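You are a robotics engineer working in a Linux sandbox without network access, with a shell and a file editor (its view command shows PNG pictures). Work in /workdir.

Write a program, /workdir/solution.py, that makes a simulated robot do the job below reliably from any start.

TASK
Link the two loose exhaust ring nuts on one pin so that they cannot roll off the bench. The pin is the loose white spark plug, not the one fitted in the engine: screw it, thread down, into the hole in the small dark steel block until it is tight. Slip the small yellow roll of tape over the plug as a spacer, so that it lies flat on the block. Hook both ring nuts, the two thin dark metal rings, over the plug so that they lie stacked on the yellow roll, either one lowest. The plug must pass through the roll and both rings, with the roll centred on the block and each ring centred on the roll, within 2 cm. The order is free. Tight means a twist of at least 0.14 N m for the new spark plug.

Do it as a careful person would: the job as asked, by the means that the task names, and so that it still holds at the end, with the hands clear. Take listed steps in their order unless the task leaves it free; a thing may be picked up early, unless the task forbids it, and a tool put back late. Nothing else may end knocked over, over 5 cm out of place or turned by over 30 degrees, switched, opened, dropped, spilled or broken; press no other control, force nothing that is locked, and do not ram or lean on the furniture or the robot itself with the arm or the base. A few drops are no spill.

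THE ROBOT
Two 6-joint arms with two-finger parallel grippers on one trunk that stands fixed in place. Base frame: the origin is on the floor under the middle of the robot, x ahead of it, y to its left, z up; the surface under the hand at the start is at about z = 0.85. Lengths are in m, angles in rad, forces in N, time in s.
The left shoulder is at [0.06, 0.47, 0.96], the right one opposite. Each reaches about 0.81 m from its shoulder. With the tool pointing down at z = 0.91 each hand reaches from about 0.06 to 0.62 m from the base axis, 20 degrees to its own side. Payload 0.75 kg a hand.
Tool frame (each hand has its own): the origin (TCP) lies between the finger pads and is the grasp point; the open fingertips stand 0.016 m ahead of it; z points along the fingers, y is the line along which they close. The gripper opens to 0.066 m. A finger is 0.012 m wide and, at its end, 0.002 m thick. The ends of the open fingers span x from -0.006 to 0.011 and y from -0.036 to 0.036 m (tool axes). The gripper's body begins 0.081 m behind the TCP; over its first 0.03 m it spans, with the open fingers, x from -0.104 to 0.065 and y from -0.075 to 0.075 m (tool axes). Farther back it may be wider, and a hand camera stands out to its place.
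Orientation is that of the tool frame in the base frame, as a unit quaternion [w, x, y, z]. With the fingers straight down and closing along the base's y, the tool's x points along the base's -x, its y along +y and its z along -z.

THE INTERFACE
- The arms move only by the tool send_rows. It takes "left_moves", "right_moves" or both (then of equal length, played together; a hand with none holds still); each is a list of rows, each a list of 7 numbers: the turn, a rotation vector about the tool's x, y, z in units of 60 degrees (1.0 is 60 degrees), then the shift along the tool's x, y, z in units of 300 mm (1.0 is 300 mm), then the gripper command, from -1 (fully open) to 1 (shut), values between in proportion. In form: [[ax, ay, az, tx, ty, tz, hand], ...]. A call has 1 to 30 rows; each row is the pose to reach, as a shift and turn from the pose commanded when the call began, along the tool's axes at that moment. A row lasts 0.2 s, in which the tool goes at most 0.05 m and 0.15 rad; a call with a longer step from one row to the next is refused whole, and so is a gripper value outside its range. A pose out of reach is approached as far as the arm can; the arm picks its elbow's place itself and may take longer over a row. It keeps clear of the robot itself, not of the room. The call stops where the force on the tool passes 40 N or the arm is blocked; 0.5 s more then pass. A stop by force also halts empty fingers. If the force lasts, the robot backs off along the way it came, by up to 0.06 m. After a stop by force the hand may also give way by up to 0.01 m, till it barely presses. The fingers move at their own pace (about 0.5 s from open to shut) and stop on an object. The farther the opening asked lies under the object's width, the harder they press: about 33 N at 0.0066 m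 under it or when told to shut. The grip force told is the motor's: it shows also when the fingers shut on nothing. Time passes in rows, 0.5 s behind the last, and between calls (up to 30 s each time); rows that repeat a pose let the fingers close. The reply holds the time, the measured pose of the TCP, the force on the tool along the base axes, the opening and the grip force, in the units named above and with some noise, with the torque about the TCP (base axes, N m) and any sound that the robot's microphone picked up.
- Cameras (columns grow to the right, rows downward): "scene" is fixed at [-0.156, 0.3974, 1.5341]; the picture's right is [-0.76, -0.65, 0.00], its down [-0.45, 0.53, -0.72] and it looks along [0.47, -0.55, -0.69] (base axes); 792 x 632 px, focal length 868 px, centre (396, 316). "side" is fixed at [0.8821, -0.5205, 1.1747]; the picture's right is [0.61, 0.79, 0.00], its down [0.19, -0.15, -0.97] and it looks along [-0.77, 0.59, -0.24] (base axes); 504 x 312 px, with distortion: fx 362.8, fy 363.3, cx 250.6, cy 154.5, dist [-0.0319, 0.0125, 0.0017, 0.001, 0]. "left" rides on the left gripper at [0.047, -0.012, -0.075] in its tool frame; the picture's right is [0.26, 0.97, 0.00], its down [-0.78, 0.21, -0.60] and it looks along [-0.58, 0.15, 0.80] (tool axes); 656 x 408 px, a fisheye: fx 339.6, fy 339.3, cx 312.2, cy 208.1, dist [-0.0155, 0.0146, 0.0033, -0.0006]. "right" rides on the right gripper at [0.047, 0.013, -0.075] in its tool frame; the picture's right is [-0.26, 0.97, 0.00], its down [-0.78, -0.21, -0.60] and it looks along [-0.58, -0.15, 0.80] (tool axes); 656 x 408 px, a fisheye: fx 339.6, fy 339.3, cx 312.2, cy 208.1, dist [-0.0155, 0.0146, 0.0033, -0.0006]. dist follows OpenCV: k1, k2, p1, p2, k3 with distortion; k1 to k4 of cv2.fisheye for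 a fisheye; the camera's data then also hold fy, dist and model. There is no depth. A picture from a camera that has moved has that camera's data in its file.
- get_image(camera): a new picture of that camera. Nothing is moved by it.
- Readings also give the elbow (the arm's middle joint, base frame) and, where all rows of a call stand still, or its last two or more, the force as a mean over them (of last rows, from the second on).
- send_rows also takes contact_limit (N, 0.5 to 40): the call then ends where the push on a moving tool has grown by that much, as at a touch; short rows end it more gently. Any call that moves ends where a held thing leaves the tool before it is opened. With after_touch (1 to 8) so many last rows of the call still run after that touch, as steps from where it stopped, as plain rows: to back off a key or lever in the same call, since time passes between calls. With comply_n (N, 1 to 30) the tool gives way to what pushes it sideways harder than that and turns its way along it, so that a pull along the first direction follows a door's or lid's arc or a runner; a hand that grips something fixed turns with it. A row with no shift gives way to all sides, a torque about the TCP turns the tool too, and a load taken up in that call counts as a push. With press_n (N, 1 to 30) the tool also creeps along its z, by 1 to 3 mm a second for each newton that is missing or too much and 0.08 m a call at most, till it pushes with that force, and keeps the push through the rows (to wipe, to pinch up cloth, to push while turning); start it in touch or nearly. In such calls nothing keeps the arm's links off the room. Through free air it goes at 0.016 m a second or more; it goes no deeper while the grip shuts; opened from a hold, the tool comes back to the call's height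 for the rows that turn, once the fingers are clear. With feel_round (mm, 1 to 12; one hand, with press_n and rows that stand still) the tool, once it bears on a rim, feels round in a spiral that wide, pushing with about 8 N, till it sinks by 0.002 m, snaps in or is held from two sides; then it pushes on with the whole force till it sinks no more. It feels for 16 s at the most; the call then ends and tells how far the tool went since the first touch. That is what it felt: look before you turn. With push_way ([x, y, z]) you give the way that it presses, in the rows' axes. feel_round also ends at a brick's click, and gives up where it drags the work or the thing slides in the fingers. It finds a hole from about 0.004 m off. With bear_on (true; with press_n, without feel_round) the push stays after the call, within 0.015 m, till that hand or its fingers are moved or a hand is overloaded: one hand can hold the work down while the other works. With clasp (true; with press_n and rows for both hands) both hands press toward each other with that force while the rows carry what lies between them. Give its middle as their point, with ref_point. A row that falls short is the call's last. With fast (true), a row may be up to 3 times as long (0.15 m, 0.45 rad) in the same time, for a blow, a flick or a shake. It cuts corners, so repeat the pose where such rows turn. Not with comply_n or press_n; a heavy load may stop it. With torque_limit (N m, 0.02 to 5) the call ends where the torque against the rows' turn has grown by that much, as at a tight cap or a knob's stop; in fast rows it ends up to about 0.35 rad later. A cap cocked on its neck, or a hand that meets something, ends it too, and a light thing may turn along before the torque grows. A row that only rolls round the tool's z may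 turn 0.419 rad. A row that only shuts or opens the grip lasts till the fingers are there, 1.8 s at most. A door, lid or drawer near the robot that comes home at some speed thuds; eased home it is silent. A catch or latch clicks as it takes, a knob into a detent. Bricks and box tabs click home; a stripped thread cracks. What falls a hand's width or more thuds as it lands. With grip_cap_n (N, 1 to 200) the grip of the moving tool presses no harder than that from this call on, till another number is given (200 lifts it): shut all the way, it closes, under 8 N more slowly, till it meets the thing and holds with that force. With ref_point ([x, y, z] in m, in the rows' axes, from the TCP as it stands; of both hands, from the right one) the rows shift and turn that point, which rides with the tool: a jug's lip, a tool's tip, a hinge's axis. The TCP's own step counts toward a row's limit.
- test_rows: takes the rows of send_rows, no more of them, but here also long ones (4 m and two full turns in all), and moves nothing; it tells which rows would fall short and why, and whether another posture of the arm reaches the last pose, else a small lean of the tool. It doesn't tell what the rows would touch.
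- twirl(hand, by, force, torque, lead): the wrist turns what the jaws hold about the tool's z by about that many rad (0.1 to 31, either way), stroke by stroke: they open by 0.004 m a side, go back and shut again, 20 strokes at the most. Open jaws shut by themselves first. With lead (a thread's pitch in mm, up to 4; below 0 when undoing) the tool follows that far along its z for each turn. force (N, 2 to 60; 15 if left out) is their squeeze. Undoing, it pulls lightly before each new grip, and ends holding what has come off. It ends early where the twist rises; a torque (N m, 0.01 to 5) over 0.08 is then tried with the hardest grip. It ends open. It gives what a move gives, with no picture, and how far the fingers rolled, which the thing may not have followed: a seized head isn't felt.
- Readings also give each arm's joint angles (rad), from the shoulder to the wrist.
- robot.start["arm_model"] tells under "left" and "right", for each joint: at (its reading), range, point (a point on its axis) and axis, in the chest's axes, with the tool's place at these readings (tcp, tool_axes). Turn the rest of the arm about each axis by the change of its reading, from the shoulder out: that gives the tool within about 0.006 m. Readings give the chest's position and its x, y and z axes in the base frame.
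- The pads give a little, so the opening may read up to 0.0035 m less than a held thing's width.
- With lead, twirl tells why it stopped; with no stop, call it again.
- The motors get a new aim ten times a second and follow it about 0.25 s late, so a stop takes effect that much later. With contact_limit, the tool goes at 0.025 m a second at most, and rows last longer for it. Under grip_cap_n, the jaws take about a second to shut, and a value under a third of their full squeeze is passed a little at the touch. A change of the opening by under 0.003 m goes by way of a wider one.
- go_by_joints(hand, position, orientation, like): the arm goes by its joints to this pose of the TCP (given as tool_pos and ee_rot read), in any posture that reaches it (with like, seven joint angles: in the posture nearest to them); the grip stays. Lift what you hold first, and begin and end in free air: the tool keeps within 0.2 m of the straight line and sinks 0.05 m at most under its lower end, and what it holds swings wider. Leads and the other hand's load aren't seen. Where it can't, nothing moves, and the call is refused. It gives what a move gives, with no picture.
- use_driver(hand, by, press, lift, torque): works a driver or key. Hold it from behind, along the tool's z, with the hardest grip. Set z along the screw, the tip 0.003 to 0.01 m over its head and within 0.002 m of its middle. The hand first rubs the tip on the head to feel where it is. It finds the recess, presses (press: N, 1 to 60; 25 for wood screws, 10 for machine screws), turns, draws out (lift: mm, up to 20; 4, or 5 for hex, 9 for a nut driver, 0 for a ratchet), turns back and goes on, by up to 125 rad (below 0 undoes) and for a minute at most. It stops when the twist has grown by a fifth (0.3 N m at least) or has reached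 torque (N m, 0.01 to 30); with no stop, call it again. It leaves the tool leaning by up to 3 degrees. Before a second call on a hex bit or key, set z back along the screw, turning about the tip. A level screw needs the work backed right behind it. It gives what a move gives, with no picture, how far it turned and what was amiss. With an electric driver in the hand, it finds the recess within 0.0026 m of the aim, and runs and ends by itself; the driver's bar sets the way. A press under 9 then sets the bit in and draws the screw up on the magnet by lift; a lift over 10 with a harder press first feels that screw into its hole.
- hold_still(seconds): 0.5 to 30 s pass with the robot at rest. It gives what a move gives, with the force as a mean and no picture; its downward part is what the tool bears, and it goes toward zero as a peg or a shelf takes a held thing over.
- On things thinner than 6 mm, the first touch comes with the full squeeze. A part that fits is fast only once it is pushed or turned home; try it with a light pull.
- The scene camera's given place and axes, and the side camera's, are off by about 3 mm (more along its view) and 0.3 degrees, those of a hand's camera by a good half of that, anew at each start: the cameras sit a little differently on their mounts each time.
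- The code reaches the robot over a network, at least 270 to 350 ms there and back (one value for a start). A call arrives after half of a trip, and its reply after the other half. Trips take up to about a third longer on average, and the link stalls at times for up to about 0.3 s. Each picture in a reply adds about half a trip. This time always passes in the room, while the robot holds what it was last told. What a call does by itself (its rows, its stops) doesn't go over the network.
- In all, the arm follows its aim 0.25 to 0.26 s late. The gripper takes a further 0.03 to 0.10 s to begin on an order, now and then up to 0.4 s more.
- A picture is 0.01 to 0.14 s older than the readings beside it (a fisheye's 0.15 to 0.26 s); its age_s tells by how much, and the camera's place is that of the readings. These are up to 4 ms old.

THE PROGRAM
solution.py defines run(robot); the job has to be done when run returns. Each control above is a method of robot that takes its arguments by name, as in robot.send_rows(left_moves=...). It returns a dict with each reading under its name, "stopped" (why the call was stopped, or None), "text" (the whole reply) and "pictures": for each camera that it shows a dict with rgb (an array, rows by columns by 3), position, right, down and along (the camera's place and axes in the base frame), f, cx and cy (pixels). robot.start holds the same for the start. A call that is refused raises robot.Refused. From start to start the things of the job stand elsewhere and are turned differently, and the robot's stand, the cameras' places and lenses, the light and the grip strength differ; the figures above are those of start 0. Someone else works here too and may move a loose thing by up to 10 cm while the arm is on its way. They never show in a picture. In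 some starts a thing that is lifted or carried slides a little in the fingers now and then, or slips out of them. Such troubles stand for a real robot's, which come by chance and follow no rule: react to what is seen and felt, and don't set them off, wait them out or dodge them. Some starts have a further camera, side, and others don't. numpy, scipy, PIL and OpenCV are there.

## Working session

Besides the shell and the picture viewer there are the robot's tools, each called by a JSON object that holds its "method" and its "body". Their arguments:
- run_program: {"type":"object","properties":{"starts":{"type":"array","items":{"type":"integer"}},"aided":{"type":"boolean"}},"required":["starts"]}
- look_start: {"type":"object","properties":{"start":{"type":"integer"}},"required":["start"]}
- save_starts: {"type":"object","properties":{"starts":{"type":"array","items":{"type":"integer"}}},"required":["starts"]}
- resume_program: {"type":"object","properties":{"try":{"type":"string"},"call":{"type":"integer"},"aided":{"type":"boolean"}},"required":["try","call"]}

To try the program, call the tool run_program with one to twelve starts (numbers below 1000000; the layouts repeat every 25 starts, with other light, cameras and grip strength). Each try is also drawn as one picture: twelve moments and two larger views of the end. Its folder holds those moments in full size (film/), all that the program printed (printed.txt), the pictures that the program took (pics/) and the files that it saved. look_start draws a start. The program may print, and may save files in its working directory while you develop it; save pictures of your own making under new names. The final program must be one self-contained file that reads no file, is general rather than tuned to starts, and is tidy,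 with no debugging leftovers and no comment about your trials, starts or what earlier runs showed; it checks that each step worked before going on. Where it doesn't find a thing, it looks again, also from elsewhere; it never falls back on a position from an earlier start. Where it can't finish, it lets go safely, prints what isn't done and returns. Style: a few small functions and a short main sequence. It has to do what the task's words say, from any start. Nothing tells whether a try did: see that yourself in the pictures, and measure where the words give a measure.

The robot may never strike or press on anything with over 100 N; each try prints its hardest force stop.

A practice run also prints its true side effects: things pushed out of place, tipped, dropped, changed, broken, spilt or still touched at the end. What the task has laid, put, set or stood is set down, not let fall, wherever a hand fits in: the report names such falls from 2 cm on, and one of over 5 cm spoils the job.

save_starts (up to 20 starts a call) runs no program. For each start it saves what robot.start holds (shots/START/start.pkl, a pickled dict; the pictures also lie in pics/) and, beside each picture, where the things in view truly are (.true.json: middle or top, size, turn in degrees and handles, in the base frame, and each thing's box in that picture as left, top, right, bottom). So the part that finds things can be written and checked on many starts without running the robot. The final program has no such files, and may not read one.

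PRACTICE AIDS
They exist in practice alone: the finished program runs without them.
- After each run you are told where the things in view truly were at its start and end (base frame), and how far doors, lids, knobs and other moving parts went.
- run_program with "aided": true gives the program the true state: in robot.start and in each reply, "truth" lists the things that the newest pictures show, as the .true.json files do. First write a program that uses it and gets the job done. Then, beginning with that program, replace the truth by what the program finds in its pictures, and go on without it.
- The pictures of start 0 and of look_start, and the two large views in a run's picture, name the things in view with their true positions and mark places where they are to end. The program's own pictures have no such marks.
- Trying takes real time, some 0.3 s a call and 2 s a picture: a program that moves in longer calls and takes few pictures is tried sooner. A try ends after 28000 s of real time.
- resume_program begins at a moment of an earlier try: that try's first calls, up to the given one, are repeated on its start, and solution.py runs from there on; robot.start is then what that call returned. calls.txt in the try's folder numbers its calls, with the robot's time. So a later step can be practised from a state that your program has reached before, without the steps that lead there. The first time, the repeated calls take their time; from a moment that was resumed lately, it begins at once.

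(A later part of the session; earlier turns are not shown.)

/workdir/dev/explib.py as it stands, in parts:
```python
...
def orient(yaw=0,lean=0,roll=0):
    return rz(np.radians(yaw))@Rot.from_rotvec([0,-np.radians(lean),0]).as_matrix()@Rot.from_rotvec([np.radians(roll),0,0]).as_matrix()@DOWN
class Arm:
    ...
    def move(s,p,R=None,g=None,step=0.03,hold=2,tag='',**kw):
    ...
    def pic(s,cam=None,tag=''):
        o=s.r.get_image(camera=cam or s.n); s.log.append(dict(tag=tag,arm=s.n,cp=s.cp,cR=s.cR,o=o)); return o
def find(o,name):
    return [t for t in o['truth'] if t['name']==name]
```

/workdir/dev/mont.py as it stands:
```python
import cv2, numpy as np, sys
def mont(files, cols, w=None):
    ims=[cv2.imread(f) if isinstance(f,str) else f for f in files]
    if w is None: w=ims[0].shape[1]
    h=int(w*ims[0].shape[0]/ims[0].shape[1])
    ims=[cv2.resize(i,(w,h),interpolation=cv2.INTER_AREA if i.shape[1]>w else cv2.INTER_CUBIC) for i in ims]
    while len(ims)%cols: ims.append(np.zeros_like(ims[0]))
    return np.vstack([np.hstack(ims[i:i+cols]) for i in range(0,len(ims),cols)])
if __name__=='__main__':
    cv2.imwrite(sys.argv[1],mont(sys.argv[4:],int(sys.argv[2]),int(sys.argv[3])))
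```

```bash
cd /workdir; ls runs/* runs/*/pics runs/*/film; cut -c1-1200 runs/003_start3/printed.txt | head -40; cat runs/003_start3/calls.txt | cut -c1-200 | head -5
```

```text
runs/003_start3:
calls.txt
film
film.png
log.pkl
pics
printed.txt
solution.py

runs/003_start3/film:
00_0s.png
01_6s.png
02_13s.png
03_13s.png
04_19s.png
05_26s.png
06_32s.png
07_37s.png
08_43s.png
09_43s.png
10_48s.png
11_48s.png

runs/003_start3/pics:
000_left.json
000_left.png
000_right.json
000_right.png
000_scene.json
000_scene.png
000_side.json
000_side.png
002_right.json
002_right.png
/workdir/runs/003_start3 ['stopped', 'text', 't', 'left_tool_pos', 'left_ee_rot', 'left_wrist_force', 'left_wrist_torque', 'left_finger_gap', 'left_grasp_force', 'left_joint angles', 'left_elbow', 'right_tool_pos', 'right_ee_rot', 'right_wrist_force', 'right_wrist_torque', 'right_finger_gap', 'right_grasp_force', 'right_joint angles', 'right_elbow', 'chest position', 'chest axes', 'truth', 'pictures', 'arm_model'] ['Refused', '__class__', '__delattr__', '__dict__', '__dir__', '__doc__', '__eq__', '__firstlineno__', '__format__', '__ge__', '__getattr__', '__getattribute__', '__getstate__', '__gt__', '__hash__', '__init__', '__init_subclass__', '__le__', '__lt__', '__module__', '__ne__', '__new__', '__reduce__', '__reduce_ex__', '__repr__', '__setattr__', '__sizeof__', '__static_attributes__', '__str__', '__subclasshook__', '__weakref__', '_answer', '_n', 'start']
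[{'name': 'spark plug stand', 'centre': [0.335, -0.14, 0.861], 'size': [0.08, 0.06, 0.022], 'yaw': 48.0, 'tilt': 0, 'foot_top_z': [0.85, 0.872]}, {'name': 'insulating tape', 'centre': [0.527, -0.27, 0.86], 'size': [0.062, 0.062, 0.019], 'yaw': 101.0, 'tilt': 0, 'foot_top_z': [0.85, 0.869]}, {'name': 'exhaust ring nut', 'centre': [0.279, -0.037, 0.854], 'size': [0.043, 0.043, 0.008], 'yaw': -70.0, 'tilt': 1, 'foot_top_z': [0.85, 0.859]}, {'name': 'exhaust ring nut', 'centre': [0.316, 0.04, 0.855], 'size': [0.043, 0.043, 0.008], 'yaw': 142.0, 'tilt': 0, 'foot_top_z': [0.85, 0.859]}, {'name': 'old spark plug', 'centre': [0.423, 0.436, 0.969], 'size': [0.023, 0.02, 0.074], 'yaw': -84.0, 'tilt': 75, 'foot_top_z': [0.948, 0.99]}, {'name': 'new spark plug', 'centre': [0.34, -0.25, 0.887], 'size': [0.023, 0.02, 0.074], 'yaw': -90.0, 'tilt': 0, 'foot_top_z': [0.85, 0.924]}, {'name': 'air box cover', 'centre': [0.397, 0.188, 1.079], 'size': [0.14, 0.058, 0.058], 'yaw': -91.0, 'tilt': 4, 'foot_top_z': [1.046, 1.113]}, {'name': 'rusty footrest bar', 'centre': [0.382, 0.427, 0.859], 'size': [0.087, 0.175, 0.017], 'yaw': -90.0, 'tilt': 0, 'foot_top_z': [0.85, 0.867]}, {'name': 'flywheel', 'centr
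a t 2.3 err mm [-1.   0.   4.6] deg [ 0.23 -0.34  0.11] F [3.7, 2.7, 7.2] T [-0.22, 0.4, -0.04] gap 0.066 None [] 1.4
t: 2.3
left_tool_pos: [0.3003, 0.4697, 1.155]
left_ee_rot: [-0.003, -0.001, 1.0, 0.001]
left_wrist_force: [-0.9, -1.7, -2.2]
left_mean force: [-1.12, -1.2, -0.94]
left_wrist_torque: [0.06, -0.03, 0.0]
left_finger_gap: 0.066
left_grasp_force: 0.0
left_joint angles: [0.002, -0.34, 0.0, 1.599, -0.002, 1.888, 0.002]
left_elbow: [0.0159, 0.47, 1.263]
right_tool_pos: [0.379, -0.36, 1.0546]
right_ee_rot: [0.003, -0.001, 1.0, 0.002]
right_wrist_force: [3.7, 2.7, 7.2]
right_mean force: [2.44, 1.72, 7.14]
right_wrist_torque: [-0.22, 0.4, -0.04]
right_finger_gap: 0.066
right_grasp_force: 0.1
right_joint angles: [0.332, -0.077, 0.0, 1.679, 0.0, 1.532, 0.328]
right_elbow: [0.0939, -0.458, 1.264]
right joints allow a turn about the tool's z of: [2.618, -3.316]
chest position: [0.0001, -0.0, 0.9601]
chest axes: [[1.0, 0.0, 0.0], [0.0, 1.0, 0.0], [0.0, 0.0, 1.0]]
['stopped', 'text', 't', 'left_tool_pos', 'left_ee_rot', 'left_wrist_force', 'left_mean force', 'left_wrist_torque', 'left_finger_gap', 'left_grasp_force', 'left_joint angles', 'left_elbow', 'right_tool_pos', 'right_ee_rot', 'right_wrist_force', 'right_mean force', 'right_wrist_torque', 'right_finger_gap', 'right_grasp_force', 'right_joint angles', 'right_elbow', "right joints allow a turn about the tool's z of", 'chest position', 'chest axes', 'truth', 'pictures']
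taken
['stopped', 'text', 'taken', 'truth', 'pictures']
b t 4.8 err mm [-0.3 -0.2  4.8] deg [ 0.23 -0.46  0.11] F [2.7, 2.2, 7.9] T [-0.21, 0.38, 0.01] gap 0.066 None [] 1.1
c t 6.4 err mm [-3.2 -0.1  1.3] deg [0.11 0.   0.23] F [-15.5, -3.9, -5.5] T [0.04, -0.43, -0.04] gap 0.066 None [] 0.9
d t 8.1 err mm [ 0.6  1.8 -8.2] deg [0.   1.38 0.23] F [16.1, 3.1, 1.0] T [-0.12, 0.33, -0.01] gap 0.066 None [] 1.6
e t 10.0 err mm [ 2.8 -2.1 -6.3] deg [-0.23  1.15  0.23] F [16.1, 4.6, 1.8] T [-0.1, 0.42, 0.06] gap 0.066 None [] 1.1
f t 12.8 err mm [ 0.5  0.2 -5.5] deg [-0.06  1.02 -0.51] F [13.8, 4.9, 2.4] T [-0.09, 0.41, -0.03] gap 0.066 None [] 1.5
g t 15.7 err mm [ 0.1  0.4 -5.4] deg [-0.04  1.08 -0.26] F [6.2, 3.1, -0.5] T [-0.05, 0.41, -0.06] gap 0.066 None [] 2.1
g2 t 18.6 err mm [ 0.1 -0.3 -4.9] deg [-0.22  1.07  0.41] F [1.0, 0.2, -4.9] T [0.17, -0.28, 0.0] gap 0.066 None [] 1.5
h t 22.9 err mm [-0.1  0.2 -4.5] deg [-0.04  1.08  0.25] F [3.8, -0.1, -1.6] T [0.08, 0.01, 0.04] gap 0.066 None [] 2.8
i t 25.7 err mm [ 2.2 -0.3 -4.8] deg [ 0.04  1.   -0.23] F [14.2, 5.2, 2.7] T [-0.12, 0.4, -0.07] gap 0.066 None [] 1.3
j t 27.6 err mm [ 2.  -0.3 -2.9] deg [-0.35  0.59 -0.37] F [12.6, 5.8, 1.6] T [-0.19, 0.31, -0.22] gap 0.066 None [] 1.8
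k t 30.3 err mm [-2.   0.4  1. ] deg [0.36 0.06 0.07] F [-14.3, -4.0, -4.8] T [0.04, -0.34, 0.01] gap 0.066 None [] 1.5
l t 31.9 err mm [ 0.4  1.7 -4.8] deg [-0.11  1.26 -0.23] F [15.2, 3.7, -0.5] T [-0.05, 0.43, 0.0] gap 0.066 None [] 1.0
1 2.3 s send_rows
2 2.7 s get_image
3 4.8 s send_rows
4 6.4 s send_rows
5 8.1 s send_rows
```

```bash
cd /workdir; cat dev/explib.py > solution.py; cat >> solution.py <<'E'
def run(robot):
    log=[]
    A=Arm(robot,'right',log)
    plug=np.array(find(robot.start,'new spark plug')[0]['centre'])
    c=np.array([plug[0]+0.04,plug[1]-0.11,0])
    for tag,d,R in [('a',[0,0,1.05],orient()),('b',[0,0,0.98],orient()),('c',[0.05,0,0.98],orient()),('d',[0.05,-0.06,0.98],orient()),('e',[0,0,0.98],orient()),
                    ('f',[0,0,0.98],orient(60)),('g',[0,0,0.98],orient(120)),('g2',[0,0,0.98],orient(60)),('h',[0,0,0.98],orient(-60)),('i',[0,0,0.98],orient(0,20)),('j',[0,0,0.98],orient(0,40)),
                    ('k',[0,0,0.98],orient(0,-15)),('l',[0,0,0.92],orient()),('m',[0.12,0,0.98],orient()),('n',[0.12,0,0.98],orient(45,25)),('o',[-0.04,0,0.98],orient())]:
        A.move(c+d,R,tag=tag); A.pic(tag=tag)
    for g in (-0.5,0,0.5,0.7,1):
        A.move(c+[-0.04,0,0.98],g=g,tag='g%s'%g); A.pic(tag='g%s'%g)
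    pickle.dump(log,open('log.pkl','wb'))
E
```

```text
(no output)
```

{"method": "run_program", "body": {"starts": [3,28], "aided": true}}

```text
start 3: the program ran to its end; ended at 59 s after 42 calls; force stops 0; side effects: none; picture: runs/004_start3/film.png
truly, at the start (base frame, m): spark plug stand middle [0.335, -0.14, 0.861], turned 48.0 degrees; insulating tape middle [0.527, -0.27, 0.86], turned 101.0 degrees; exhaust ring nut middle [0.279, -0.037, 0.854], turned -70.0 degrees; exhaust ring nut middle [0.316, 0.04, 0.855], turned 142.0 degrees; old spark plug middle [0.423, 0.436, 0.969], turned -84.0 degrees; new spark plug middle [0.34, -0.25, 0.887], turned -90.0 degrees; air box cover middle [0.397, 0.188, 1.079], turned -91.0 degrees; rusty footrest bar middle [0.382, 0.427, 0.859], turned -90.0 degrees; flywheel middle [0.341, 0.269, 0.924], turned to 0.4 degrees (shut 0.0, open 360.0); black air filter middle [0.396, 0.187, 1.068], turned -91.0 degrees; sale page middle [0.424, -0.365, 0.85], its own corners [[0.276, -0.218, 0.85], [0.272, -0.507, 0.854], [0.571, -0.513, 0.85], [0.576, -0.223, 0.85]], 100% lying open; headline page middle [0.463, 0.396, 0.85], its own corners [[0.303, 0.568, 0.852], [0.258, 0.282, 0.85], [0.623, 0.224, 0.85], [0.668, 0.51, 0.854]], 100% lying open; moped engine middle [0.425, 0.22, 0.953], turned -90.0 degrees; brake arm middle [0.562, 0.244, 1.033], turned to -0.0 degrees (shut 0.0, open 25.0); drive sprocket middle [0.339, 0.157, 0.929], turned to 0.0 degrees (shut 0.0, open 360.0); front wheel middle [0.622, 0.294, 1.029], turned -90.0 degrees
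truly, at the end (base frame, m): spark plug stand middle [0.335, -0.14, 0.861], turned 48.0 degrees; insulating tape middle [0.527, -0.27, 0.86], turned 101.0 degrees; exhaust ring nut middle [0.279, -0.037, 0.854], turned -70.0 degrees; exhaust ring nut middle [0.316, 0.04, 0.855], turned 142.0 degrees; new spark plug middle [0.34, -0.25, 0.887], turned -90.0 degrees; sale page middle [0.424, -0.365, 0.85], its own corners [[0.276, -0.218, 0.85], [0.272, -0.507, 0.854], [0.571, -0.513, 0.85], [0.576, -0.223, 0.85]], 100% lying open; old spark plug middle [0.423, 0.436, 0.969], turned -84.0 degrees; air box cover middle [0.397, 0.188, 1.079], turned -91.0 degrees; rusty footrest bar middle [0.382, 0.427, 0.859], turned -90.0 degrees; flywheel middle [0.341, 0.269, 0.924], turned to 0.4 degrees (shut 0.0, open 360.0); black air filter middle [0.396, 0.187, 1.068], turned -91.0 degrees; left red clip middle [0.671, -0.299, 0.954], turned to -0.0 degrees (shut 0.0, open 80.0); yellow latch middle [0.665, -0.254, 0.93], turned to -0.0 degrees (shut 0.0, open 80.0); headline page middle [0.463, 0.396, 0.85], its own corners [[0.303, 0.568, 0.852], [0.258, 0.282, 0.85], [0.623, 0.224, 0.85], [0.668, 0.51, 0.854]], 100% lying open; moped engine middle [0.425, 0.22, 0.953], turned -90.0 degrees; brake arm middle [0.562, 0.244, 1.033], turned to -0.0 degrees (shut 0.0, open 25.0)
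truly, parts that move: flywheel turns from 0 (shut) to 360 (open) degrees: 0.4 at the start, 0.4 to 0.4 on the way, 0.4 at the end; brake arm turns from 0 (shut) to 25 (open) degrees: -0 at the start, -0 to -0 on the way, -0 at the end; drive sprocket turns from 0 (shut) to 360 (open) degrees: 0 at the start, 0 to 0 on the way, 0 at the end; right red clip turns from 0 (shut) to 80 (open) degrees: -0 at the start, -0 to -0 on the way, -0 at the end; left red clip turns from 0 (shut) to 80 (open) degrees: -0 at the start, -0 to -0 on the way, -0 at the end; yellow latch turns from 0 (shut) to 80 (open) degrees: -0 at the start, -0 to -0 on the way, -0 at the end; clear organiser cover turns from 0 (shut) to 85 (open) degrees: -0 at the start, -0 to -0 on the way, -0 at the end; tool box lid turns from 0 (shut) to 100 (open) degrees: -0 at the start, -0 to -0 on the way, -0 at the end
mm [-1.   0.   4.6] deg [ 0.23 -0.34  0.11] F [3.7, 2.7, 7.2] T [-0.22, 0.4, -0.04] gap 0.066 None [] 1.4
b t 4.8 err mm [-0.3 -0.2  4.8] deg [ 0.23 -0.46  0.11] F [2.7, 2.2, 7.9] T [-0.21, 0.38, 0.01] gap 0.066 None [] 1.1
c t 7.0 err mm [-2.8 -0.1  1.7] deg [0.11 0.   0.23] F [-15.6, -3.8, -6.7] T [0.05, -0.45, 0.04] gap 0.066 None [] 1.5
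d t 9.2 err mm [ 0.7  1.8 -7.6] deg [0.   1.26 0.23] F [16.2, 4.1, 2.9] T [-0.11, 0.38, -0.01] gap 0.066 None [] 0.9
e t 11.6 err mm [ 2.7 -1.8 -6.6] deg [-0.23  1.26  0.11] F [16.3, 4.2, 3.5] T [-0.17, 0.41, 0.0] gap 0.066 None [] 1.2
f t 15.0 err mm [ 0.3  0.4 -5.6] deg [-0.06  1.02 -0.51] F [15.3, 5.0, 2.4] T [-0.09, 0.39, -0.02] gap 0.066 None [] 1.9
g t 18.5 err mm [ 0.1  0.  -5.5] deg [-0.19  1.04 -0.1 ] F [8.0, 1.8, -1.3] T [0.03, 0.22, -0.05] gap 0.066 None [] 1.4
g2 t 21.9 err mm [-0.2  0.  -4.9] deg [-0.16  0.97 -0.1 ] F [5.7, 1.3, -2.4] T [0.19, -0.25, 0.03] gap 0.066 None [] 1.4
h t 26.7 err mm [-0.2  0.9 -4.4] deg [0.16 0.97 0.25] F [1.2, 1.2, -3.0] T [-0.06, -0.21, 0.06] gap 0.066 None [] 2.3
i t 30.1 err mm [ 1.8  0.4 -4.3] deg [0.   0.77 0.  ] F [8.3, 3.9, -0.7] T [0.14, -0.12, 0.01] gap 0.066 None [] 1.6
j t 32.6 err mm [ 2.1 -0.5 -3. ] deg [-0.06  0.85 -0.51] F [12.0, 6.0, 2.3] T [-0.23, 0.33, -0.27] gap 0.066 None [] 1.3
k t 35.8 err mm [-1.6  1.3  1.1] deg [ 0.04 -0.18  0.34] F [-16.0, -3.5, -5.7] T [0.0, -0.43, -0.03] gap 0.066 None [] 1.4
l t 38.0 err mm [ 0.   2.4 -4.7] deg [0.   1.6  0.11] F [15.8, 4.6, 1.0] T [-0.03, 0.44, -0.01] gap 0.066 None [] 1.0
m t 40.8 err mm [-3.   2.7 -2.9] deg [0.34 0.11 0.23] F [-19.1, -3.8, -5.7] T [0.19, -0.42, -0.05] gap 0.066 None [] 1.5
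n t 44.0 err mm [  1.5   0.8 -10.3] deg [ 0.24  1.63 -0.02] F [18.8, 2.7, 1.9] T [-0.09, 0.3, 0.08] gap 0.066 None [] 1.7
o t 47.2 err mm [ 2.6  0.1 -3.3] deg [0.   0.57 0.23] F [13.9, 3.5, 0.5] T [0.27, -0.36, -0.04] gap 0.066 None [] 1.7
g-0.5 t 49.5 err mm [ 1.8  0.3 -3.1] deg [0.11 0.57 0.11] F [13.2, 5.2, 2.0] T [-0.08, -0.03, -0.01] gap 0.0499 None [] 0.9
g0 t 51.7 err mm [ 1.2 -0.3 -3.1] deg [0.   0.57 0.23] F [13.7, 4.5, 1.8] T [0.01, 0.12, 0.02] gap 0.0331 None [] 0.9
g0.5 t 53.9 err mm [ 0.7 -0.1 -3.3] deg [0.11 0.69 0.23] F [10.2, 5.1, 2.4] T [-0.21, 0.23, 0.0] gap 0.017 None [] 0.9
g0.7 t 56.1 err mm [ 0.4 -0.6 -3. ] deg [0.   0.57 0.23] F [11.1, 3.1, 1.0] T [0.04, 0.13, -0.01] gap 0.0101 None [] 0.9
g1 t 58.4 err mm [ 0.4 -1.  -3. ] deg [-0.11  0.57  0.23] F [8.5, 2.1, -0.4] T [0.07, 0.15, -0.02] gap 0.0 None [] 0.9

start 28: the program ran to its end; ended at 55 s after 42 calls; force stops 0; side effects: none; picture: runs/004_start28/film.png
truly, at the start (base frame, m): spark plug stand middle [0.335, -0.14, 0.861], turned 48.0 degrees; insulating tape middle [0.527, -0.27, 0.86], turned 101.0 degrees; exhaust ring nut middle [0.279, -0.037, 0.854], turned -70.0 degrees; exhaust ring nut middle [0.316, 0.04, 0.855], turned 142.0 degrees; black air filter middle [0.396, 0.187, 1.068], turned -91.0 degrees; air box cover middle [0.397, 0.188, 1.079], turned -91.0 degrees; drive sprocket middle [0.339, 0.157, 0.929], turned to 0.0 degrees (shut 0.0, open 360.0); oil filler cap middle [0.456, 0.128, 1.029], turned -90.0 degrees; new spark plug middle [0.34, -0.25, 0.887], turned -90.0 degrees; gear lever middle [0.316, 0.175, 0.865], turned to -0.0 degrees (shut 0.0, open 24.0); yellow-edged page middle [0.407, 0.089, 0.85], its own corners [[0.29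, 0.241, 0.85], [0.274, -0.049, 0.85], [0.523, -0.063, 0.85], [0.54, 0.227, 0.85]], 100% lying open; moped engine middle [0.425, 0.22, 0.953], turned -90.0 degrees; flywheel middle [0.341, 0.269, 0.924], turned to 0.4 degrees (shut 0.0, open 360.0); advert page middle [0.387, 0.19, 0.85], its own corners [[0.246, 0.308, 0.85], [0.239, 0.083, 0.853], [0.528, 0.073, 0.85], [0.536, 0.297, 0.85]], 100% lying open; sale page middle [0.424, -0.365, 0.85], its own corners [[0.276, -0.218, 0.85], [0.271, -0.507, 0.854], [0.571, -0.513, 0.85], [0.576, -0.223, 0.85]], 100% lying open; black saddle middle [0.611, -0.045, 0.986], turned -91.0 degrees
truly, at the end (base frame, m): spark plug stand middle [0.335, -0.14, 0.861], turned 48.0 degrees; insulating tape middle [0.527, -0.27, 0.86], turned 101.0 degrees; exhaust ring nut middle [0.279, -0.037, 0.854], turned -70.0 degrees; exhaust ring nut middle [0.316, 0.04, 0.855], turned 142.0 degrees; new spark plug middle [0.34, -0.25, 0.887], turned -90.0 degrees; sale page middle [0.424, -0.365, 0.85], its own corners [[0.276, -0.218, 0.85], [0.271, -0.507, 0.854], [0.571, -0.513, 0.85], [0.576, -0.223, 0.85]], 100% lying open; black air filter middle [0.396, 0.187, 1.068], turned -91.0 degrees; air box cover middle [0.397, 0.188, 1.079], turned -91.0 degrees; drive sprocket middle [0.339, 0.157, 0.929], turned to 0.0 degrees (shut 0.0, open 360.0); oil filler cap middle [0.456, 0.128, 1.029], turned -90.0 degrees; gear lever middle [0.316, 0.175, 0.865], turned to -0.0 degrees (shut 0.0, open 24.0); yellow-edged page middle [0.407, 0.089, 0.85], its own corners [[0.29, 0.241, 0.85], [0.274, -0.049, 0.85], [0.523, -0.063, 0.85], [0.54, 0.227, 0.85]], 100% lying open; moped engine middle [0.425, 0.22, 0.953], turned -90.0 degrees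; flywheel middle [0.341, 0.269, 0.924], turned to 0.4 degrees (shut 0.0, open 360.0); advert page middle [0.387, 0.19, 0.85], its own corners [[0.246, 0.308, 0.85], [0.239, 0.083, 0.853], [0.528, 0.073, 0.85], [0.536, 0.297, 0.85]], 100% lying open; right red clip middle [0.671, -0.349, 0.954], turned to -0.0 degrees (shut 0.0, open 80.0)
truly, parts that move: drive sprocket turns from 0 (shut) to 360 (open) degrees: 0 at the start, 0 to 0 on the way, 0 at the end; gear lever turns from 0 (shut) to 24 (open) degrees: -0 at the start, -0 to -0 on the way, -0 at the end; flywheel turns from 0 (shut) to 360 (open) degrees: 0.4 at the start, 0.4 to 0.4 on the way, 0.4 at the end; right red clip turns from 0 (shut) to 80 (open) degrees: -0 at the start, -0 to -0 on the way, -0 at the end; left red clip turns from 0 (shut) to 80 (open) degrees: -0 at the start, -0 to -0 on the way, -0 at the end; yellow latch turns from 0 (shut) to 80 (open) degrees: -0 at the start, -0 to -0 on the way, -0 at the end; clear organiser cover turns from 0 (shut) to 85 (open) degrees: -0 at the start, -0 to -0 on the way, -0 at the end; tool box lid turns from 0 (shut) to 100 (open) degrees: -0 at the start, -0 to -0 on the way, -0 at the end
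.23 0.  ] F [8.5, 3.6, 7.2] T [-0.16, 0.38, -0.03] gap 0.0659 None [] 1.2
b t 4.4 err mm [0.4 0.8 6.7] deg [ 0.46 -0.46 -0.11] F [1.3, 1.8, 7.7] T [-0.17, 0.37, 0.0] gap 0.0659 None [] 1.2
c t 6.4 err mm [-0.7  1.3  1.2] deg [0.23 0.   0.  ] F [-15.4, -3.8, -5.6] T [0.08, -0.4, -0.07] gap 0.0659 None [] 1.1
d t 8.5 err mm [ 0.7  2.3 -8.7] deg [ 0.11  1.38 -0.11] F [17.1, 3.5, 2.9] T [-0.14, 0.42, -0.01] gap 0.0659 None [] 1.0
e t 10.8 err mm [ 1.7 -0.1 -6.6] deg [-0.23  1.26 -0.11] F [15.2, 4.6, 3.2] T [-0.12, 0.41, 0.05] gap 0.0659 None [] 0.9
f t 14.0 err mm [ 0.8  0.6 -5.1] deg [-0.    0.92 -0.51] F [9.8, 3.1, 0.1] T [-0.01, 0.12, -0.08] gap 0.0659 None [] 1.9
g t 17.2 err mm [ 0.5  0.6 -5. ] deg [ 0.    0.92 -0.16] F [6.4, 2.3, -1.7] T [0.01, 0.08, -0.05] gap 0.0659 None [] 1.7
g2 t 20.5 err mm [ 0.3  0.6 -4.9] deg [0.05 0.82 0.  ] F [12.0, 2.6, 1.2] T [-0.01, 0.16, 0.03] gap 0.0659 None [] 1.7
h t 25.2 err mm [ 0.2  0.7 -4.7] deg [ 0.    0.92 -0.  ] F [7.9, 2.7, -1.2] T [-0.03, 0.15, 0.03] gap 0.0659 None [] 2.3
i t 28.4 err mm [ 1.1  0.2 -4.3] deg [-0.15  0.89 -0.49] F [14.3, 5.3, 2.9] T [-0.14, 0.4, -0.12] gap 0.0659 None [] 1.7
j t 30.7 err mm [ 1.3 -0.2 -2.8] deg [-0.31  0.85 -0.48] F [12.2, 5.6, 2.4] T [-0.21, 0.3, -0.26] gap 0.0659 None [] 1.0
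k t 33.8 err mm [-1.9  0.4  0.4] deg [ 0.27 -0.3   0.31] F [-16.4, -4.1, -4.9] T [0.04, -0.43, -0.05] gap 0.0659 None [] 1.7
l t 35.9 err mm [ 0.5 -1.4 -6. ] deg [-0.11  1.03  0.11] F [14.7, 4.4, -0.1] T [-0.08, 0.42, -0.04] gap 0.0659 None [] 1.0
m t 38.5 err mm [-2.1  0.2  1. ] deg [0.34 0.   0.11] F [-19.6, -4.2, -5.6] T [0.13, -0.36, -0.07] gap 0.0659 None [] 1.2
n t 41.6 err mm [ 1.1  1.5 -9.3] deg [ 0.03  1.54 -0.06] F [18.3, 2.8, 2.6] T [-0.13, 0.44, 0.17] gap 0.0659 None [] 1.6
o t 44.7 err mm [ 3.  -0.8 -4.4] deg [0.   0.46 0.  ] F [14.5, 4.3, 1.3] T [0.19, -0.38, -0.01] gap 0.0659 None [] 1.8
g-0.5 t 46.8 err mm [ 2.6 -0.6 -4.7] deg [0.   0.46 0.  ] F [11.1, 4.1, 0.4] T [-0.05, -0.21, -0.01] gap 0.05 None [] 1.2
g0 t 48.8 err mm [ 2.1 -0.5 -4.8] deg [ 0.11  0.57 -0.11] F [12.2, 4.9, -0.5] T [0.0, -0.21, -0.02] gap 0.0331 None [] 0.8
g0.5 t 50.8 err mm [ 1.7 -0.7 -4.7] deg [-0.11  0.46 -0.11] F [8.7, 4.2, -1.3] T [0.01, -0.24, -0.02] gap 0.0169 None [] 0.9
g0.7 t 52.9 err mm [ 1.3 -0.6 -4.7] deg [ 0.    0.57 -0.11] F [8.0, 4.3, -0.5] T [-0.02, -0.22, -0.02] gap 0.0101 None [] 0.8
g1 t 54.8 err mm [ 1.1 -0.4 -4.7] deg [ 0.11  0.57 -0.11] F [8.4, 4.3, -2.2] T [0.02, -0.24, 0.01] gap 0.0 None [] 0.9
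```

```bash
cd /workdir; ls runs/004_start28/pics/*right.png | tr '\n' ' '; python3 dev/mont.py dev/m1.png 3 656 $(for i in 002 004 012 014 018 022 026 032 036 038 040 042; do echo runs/004_start28/pics/${i}_right.png; done)
```

```text
runs/004_start28/pics/000_right.png runs/004_start28/pics/002_right.png runs/004_start28/pics/004_right.png runs/004_start28/pics/007_right.png runs/004_start28/pics/009_right.png runs/004_start28/pics/011_right.png runs/004_start28/pics/014_right.png runs/004_start28/pics/016_right.png runs/004_start28/pics/019_right.png runs/004_start28/pics/021_right.png runs/004_start28/pics/024_right.png runs/004_start28/pics/026_right.png runs/004_start28/pics/029_right.png runs/004_start28/pics/031_right.png runs/004_start28/pics/033_right.png runs/004_start28/pics/036_right.png runs/004_start28/pics/039_right.png runs/004_start28/pics/041_right.png runs/004_start28/pics/043_right.png runs/004_start28/pics/046_right.png runs/004_start28/pics/048_right.png runs/004_start28/pics/050_right.png [ WARN:0@0.029] global loadsave.cpp:275 findDecoder imread_('runs/004_start28/pics/012_right.png'): can't open/read file: check file path/integrity
[ WARN:0@0.038] global loadsave.cpp:275 findDecoder imread_('runs/004_start28/pics/018_right.png'): can't open/read file: check file path/integrity
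[ WARN:0@0.038] global loadsave.cpp:275 findDecoder imread_('runs/004_start28/pics/022_right.png'): can't open/read file: check file path/integrity
[ WARN:0@0.046] global loadsave.cpp:275 findDecoder imread_('runs/004_start28/pics/032_right.png'): can't open/read file: check file path/integrity
[ WARN:0@0.054] global loadsave.cpp:275 findDecoder imread_('runs/004_start28/pics/038_right.png'): can't open/read file: check file path/integrity
[ WARN:0@0.055] global loadsave.cpp:275 findDecoder imread_('runs/004_start28/pics/040_right.png'): can't open/read file: check file path/integrity
[ WARN:0@0.055] global loadsave.cpp:275 findDecoder imread_('runs/004_start28/pics/042_right.png'): can't open/read file: check file path/integrity
Traceback (most recent call last):
  File "/workdir/dev/mont.py", line 10, in <module>
    cv2.imwrite(sys.argv[1],mont(sys.argv[4:],int(sys.argv[2]),int(sys.argv[3])))
                            ~~~~^^^^^^^^^^^^^^^^^^^^^^^^^^^^^^^^^^^^^^^^^^^^^^^^
  File "/workdir/dev/mont.py", line 6, in mont
    ims=[cv2.resize(i,(w,h),interpolation=cv2.INTER_AREA if i.shape[1]>w else cv2.INTER_CUBIC) for i in ims]
                                                            ^^^^^^^
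AttributeError: 'NoneType' object has no attribute 'shape'
```

View /workdir/dev/m1.png

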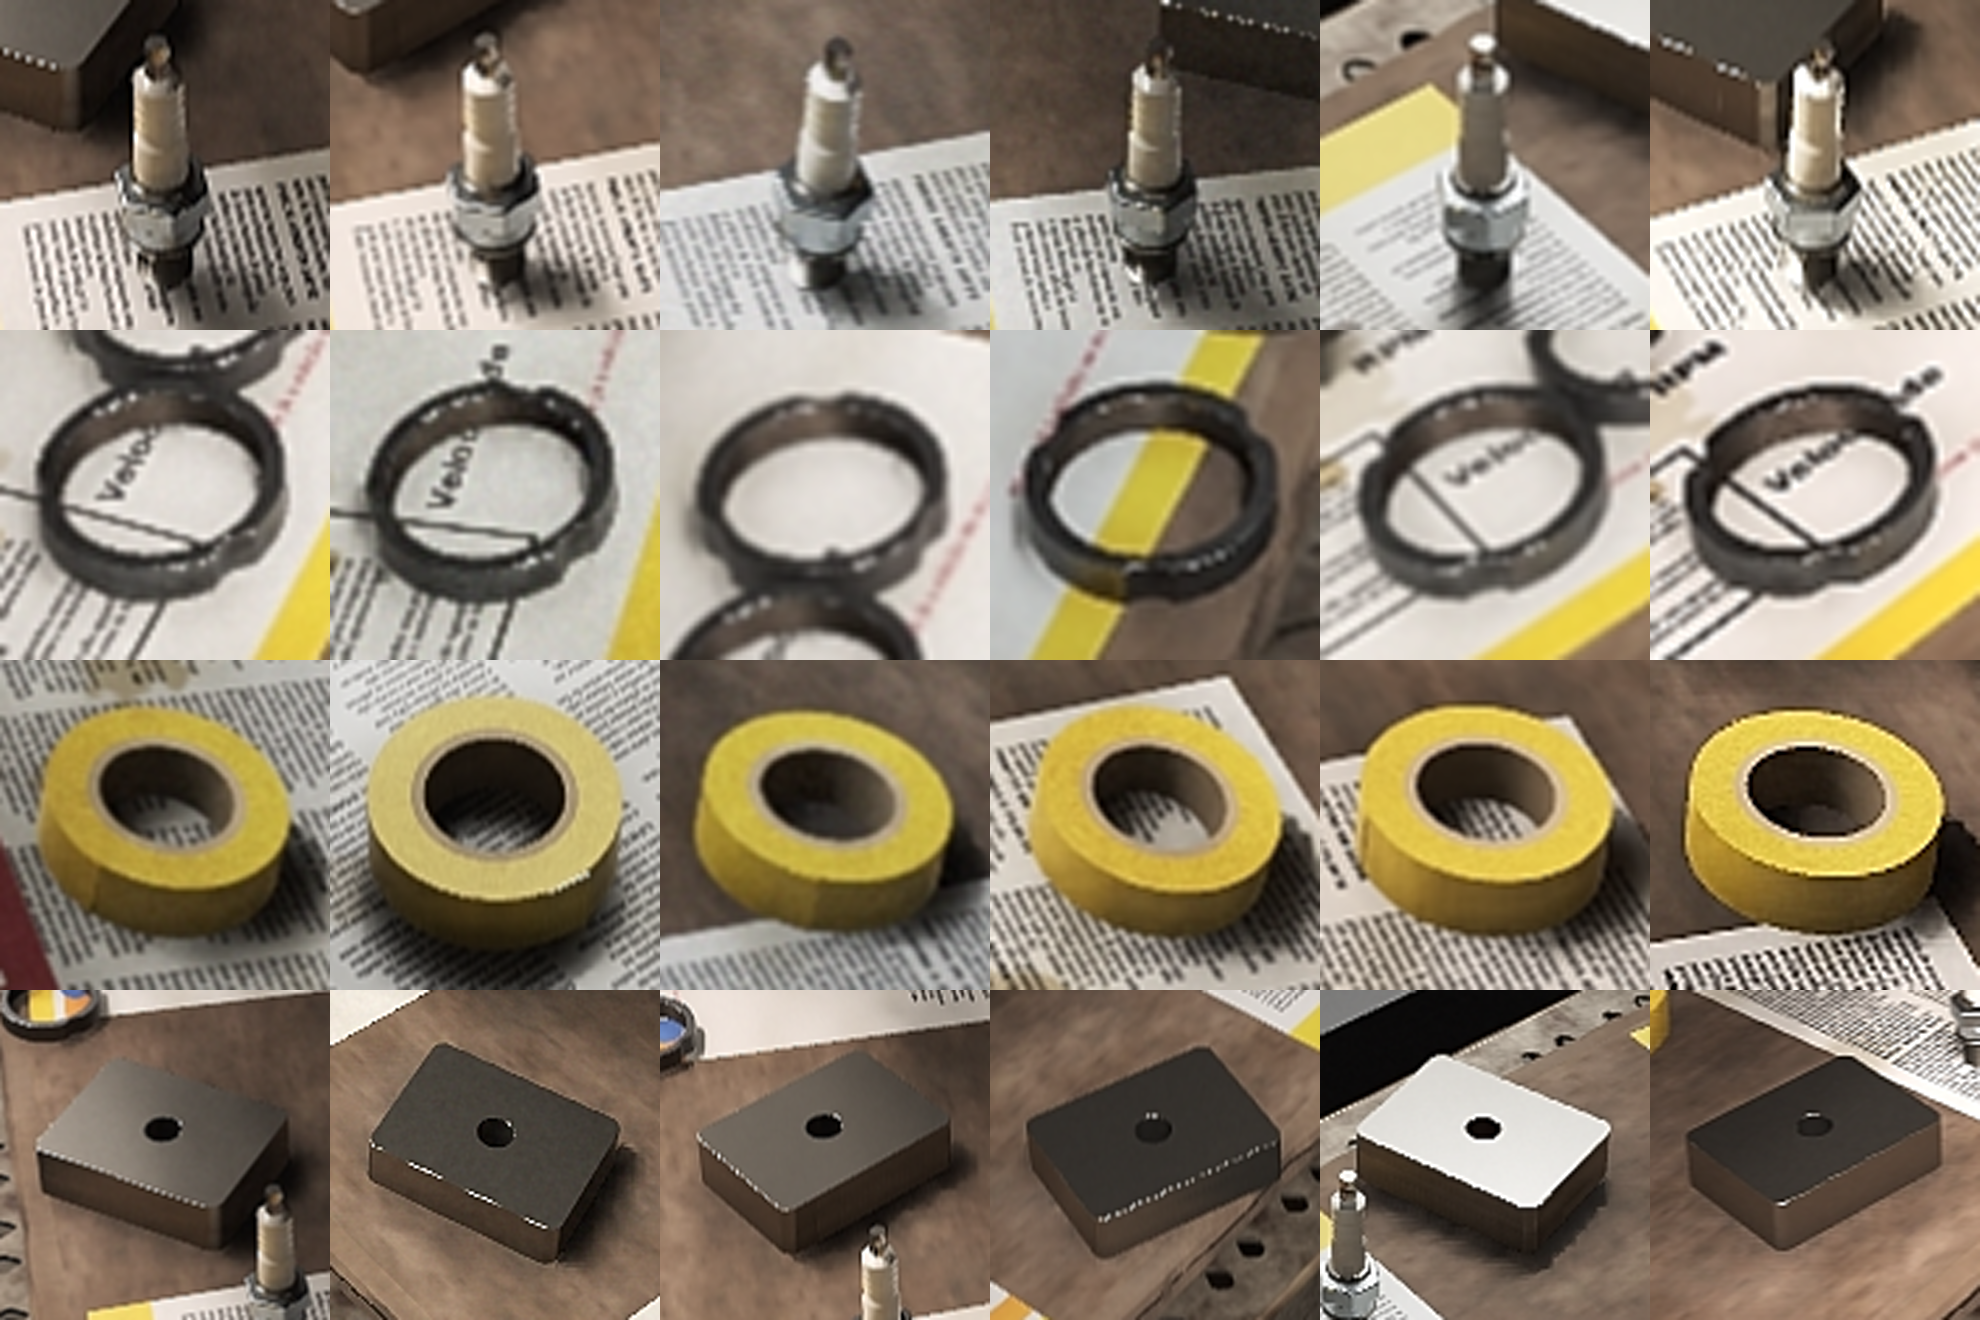

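```bash
cd /workdir; python3 dev/mont.py dev/m1.png 3 600 $(for i in 002 004 014 019 026 031 041 046 050; do echo runs/004_start28/pics/${i}_right.png; done)
```

```text
(no output)
```

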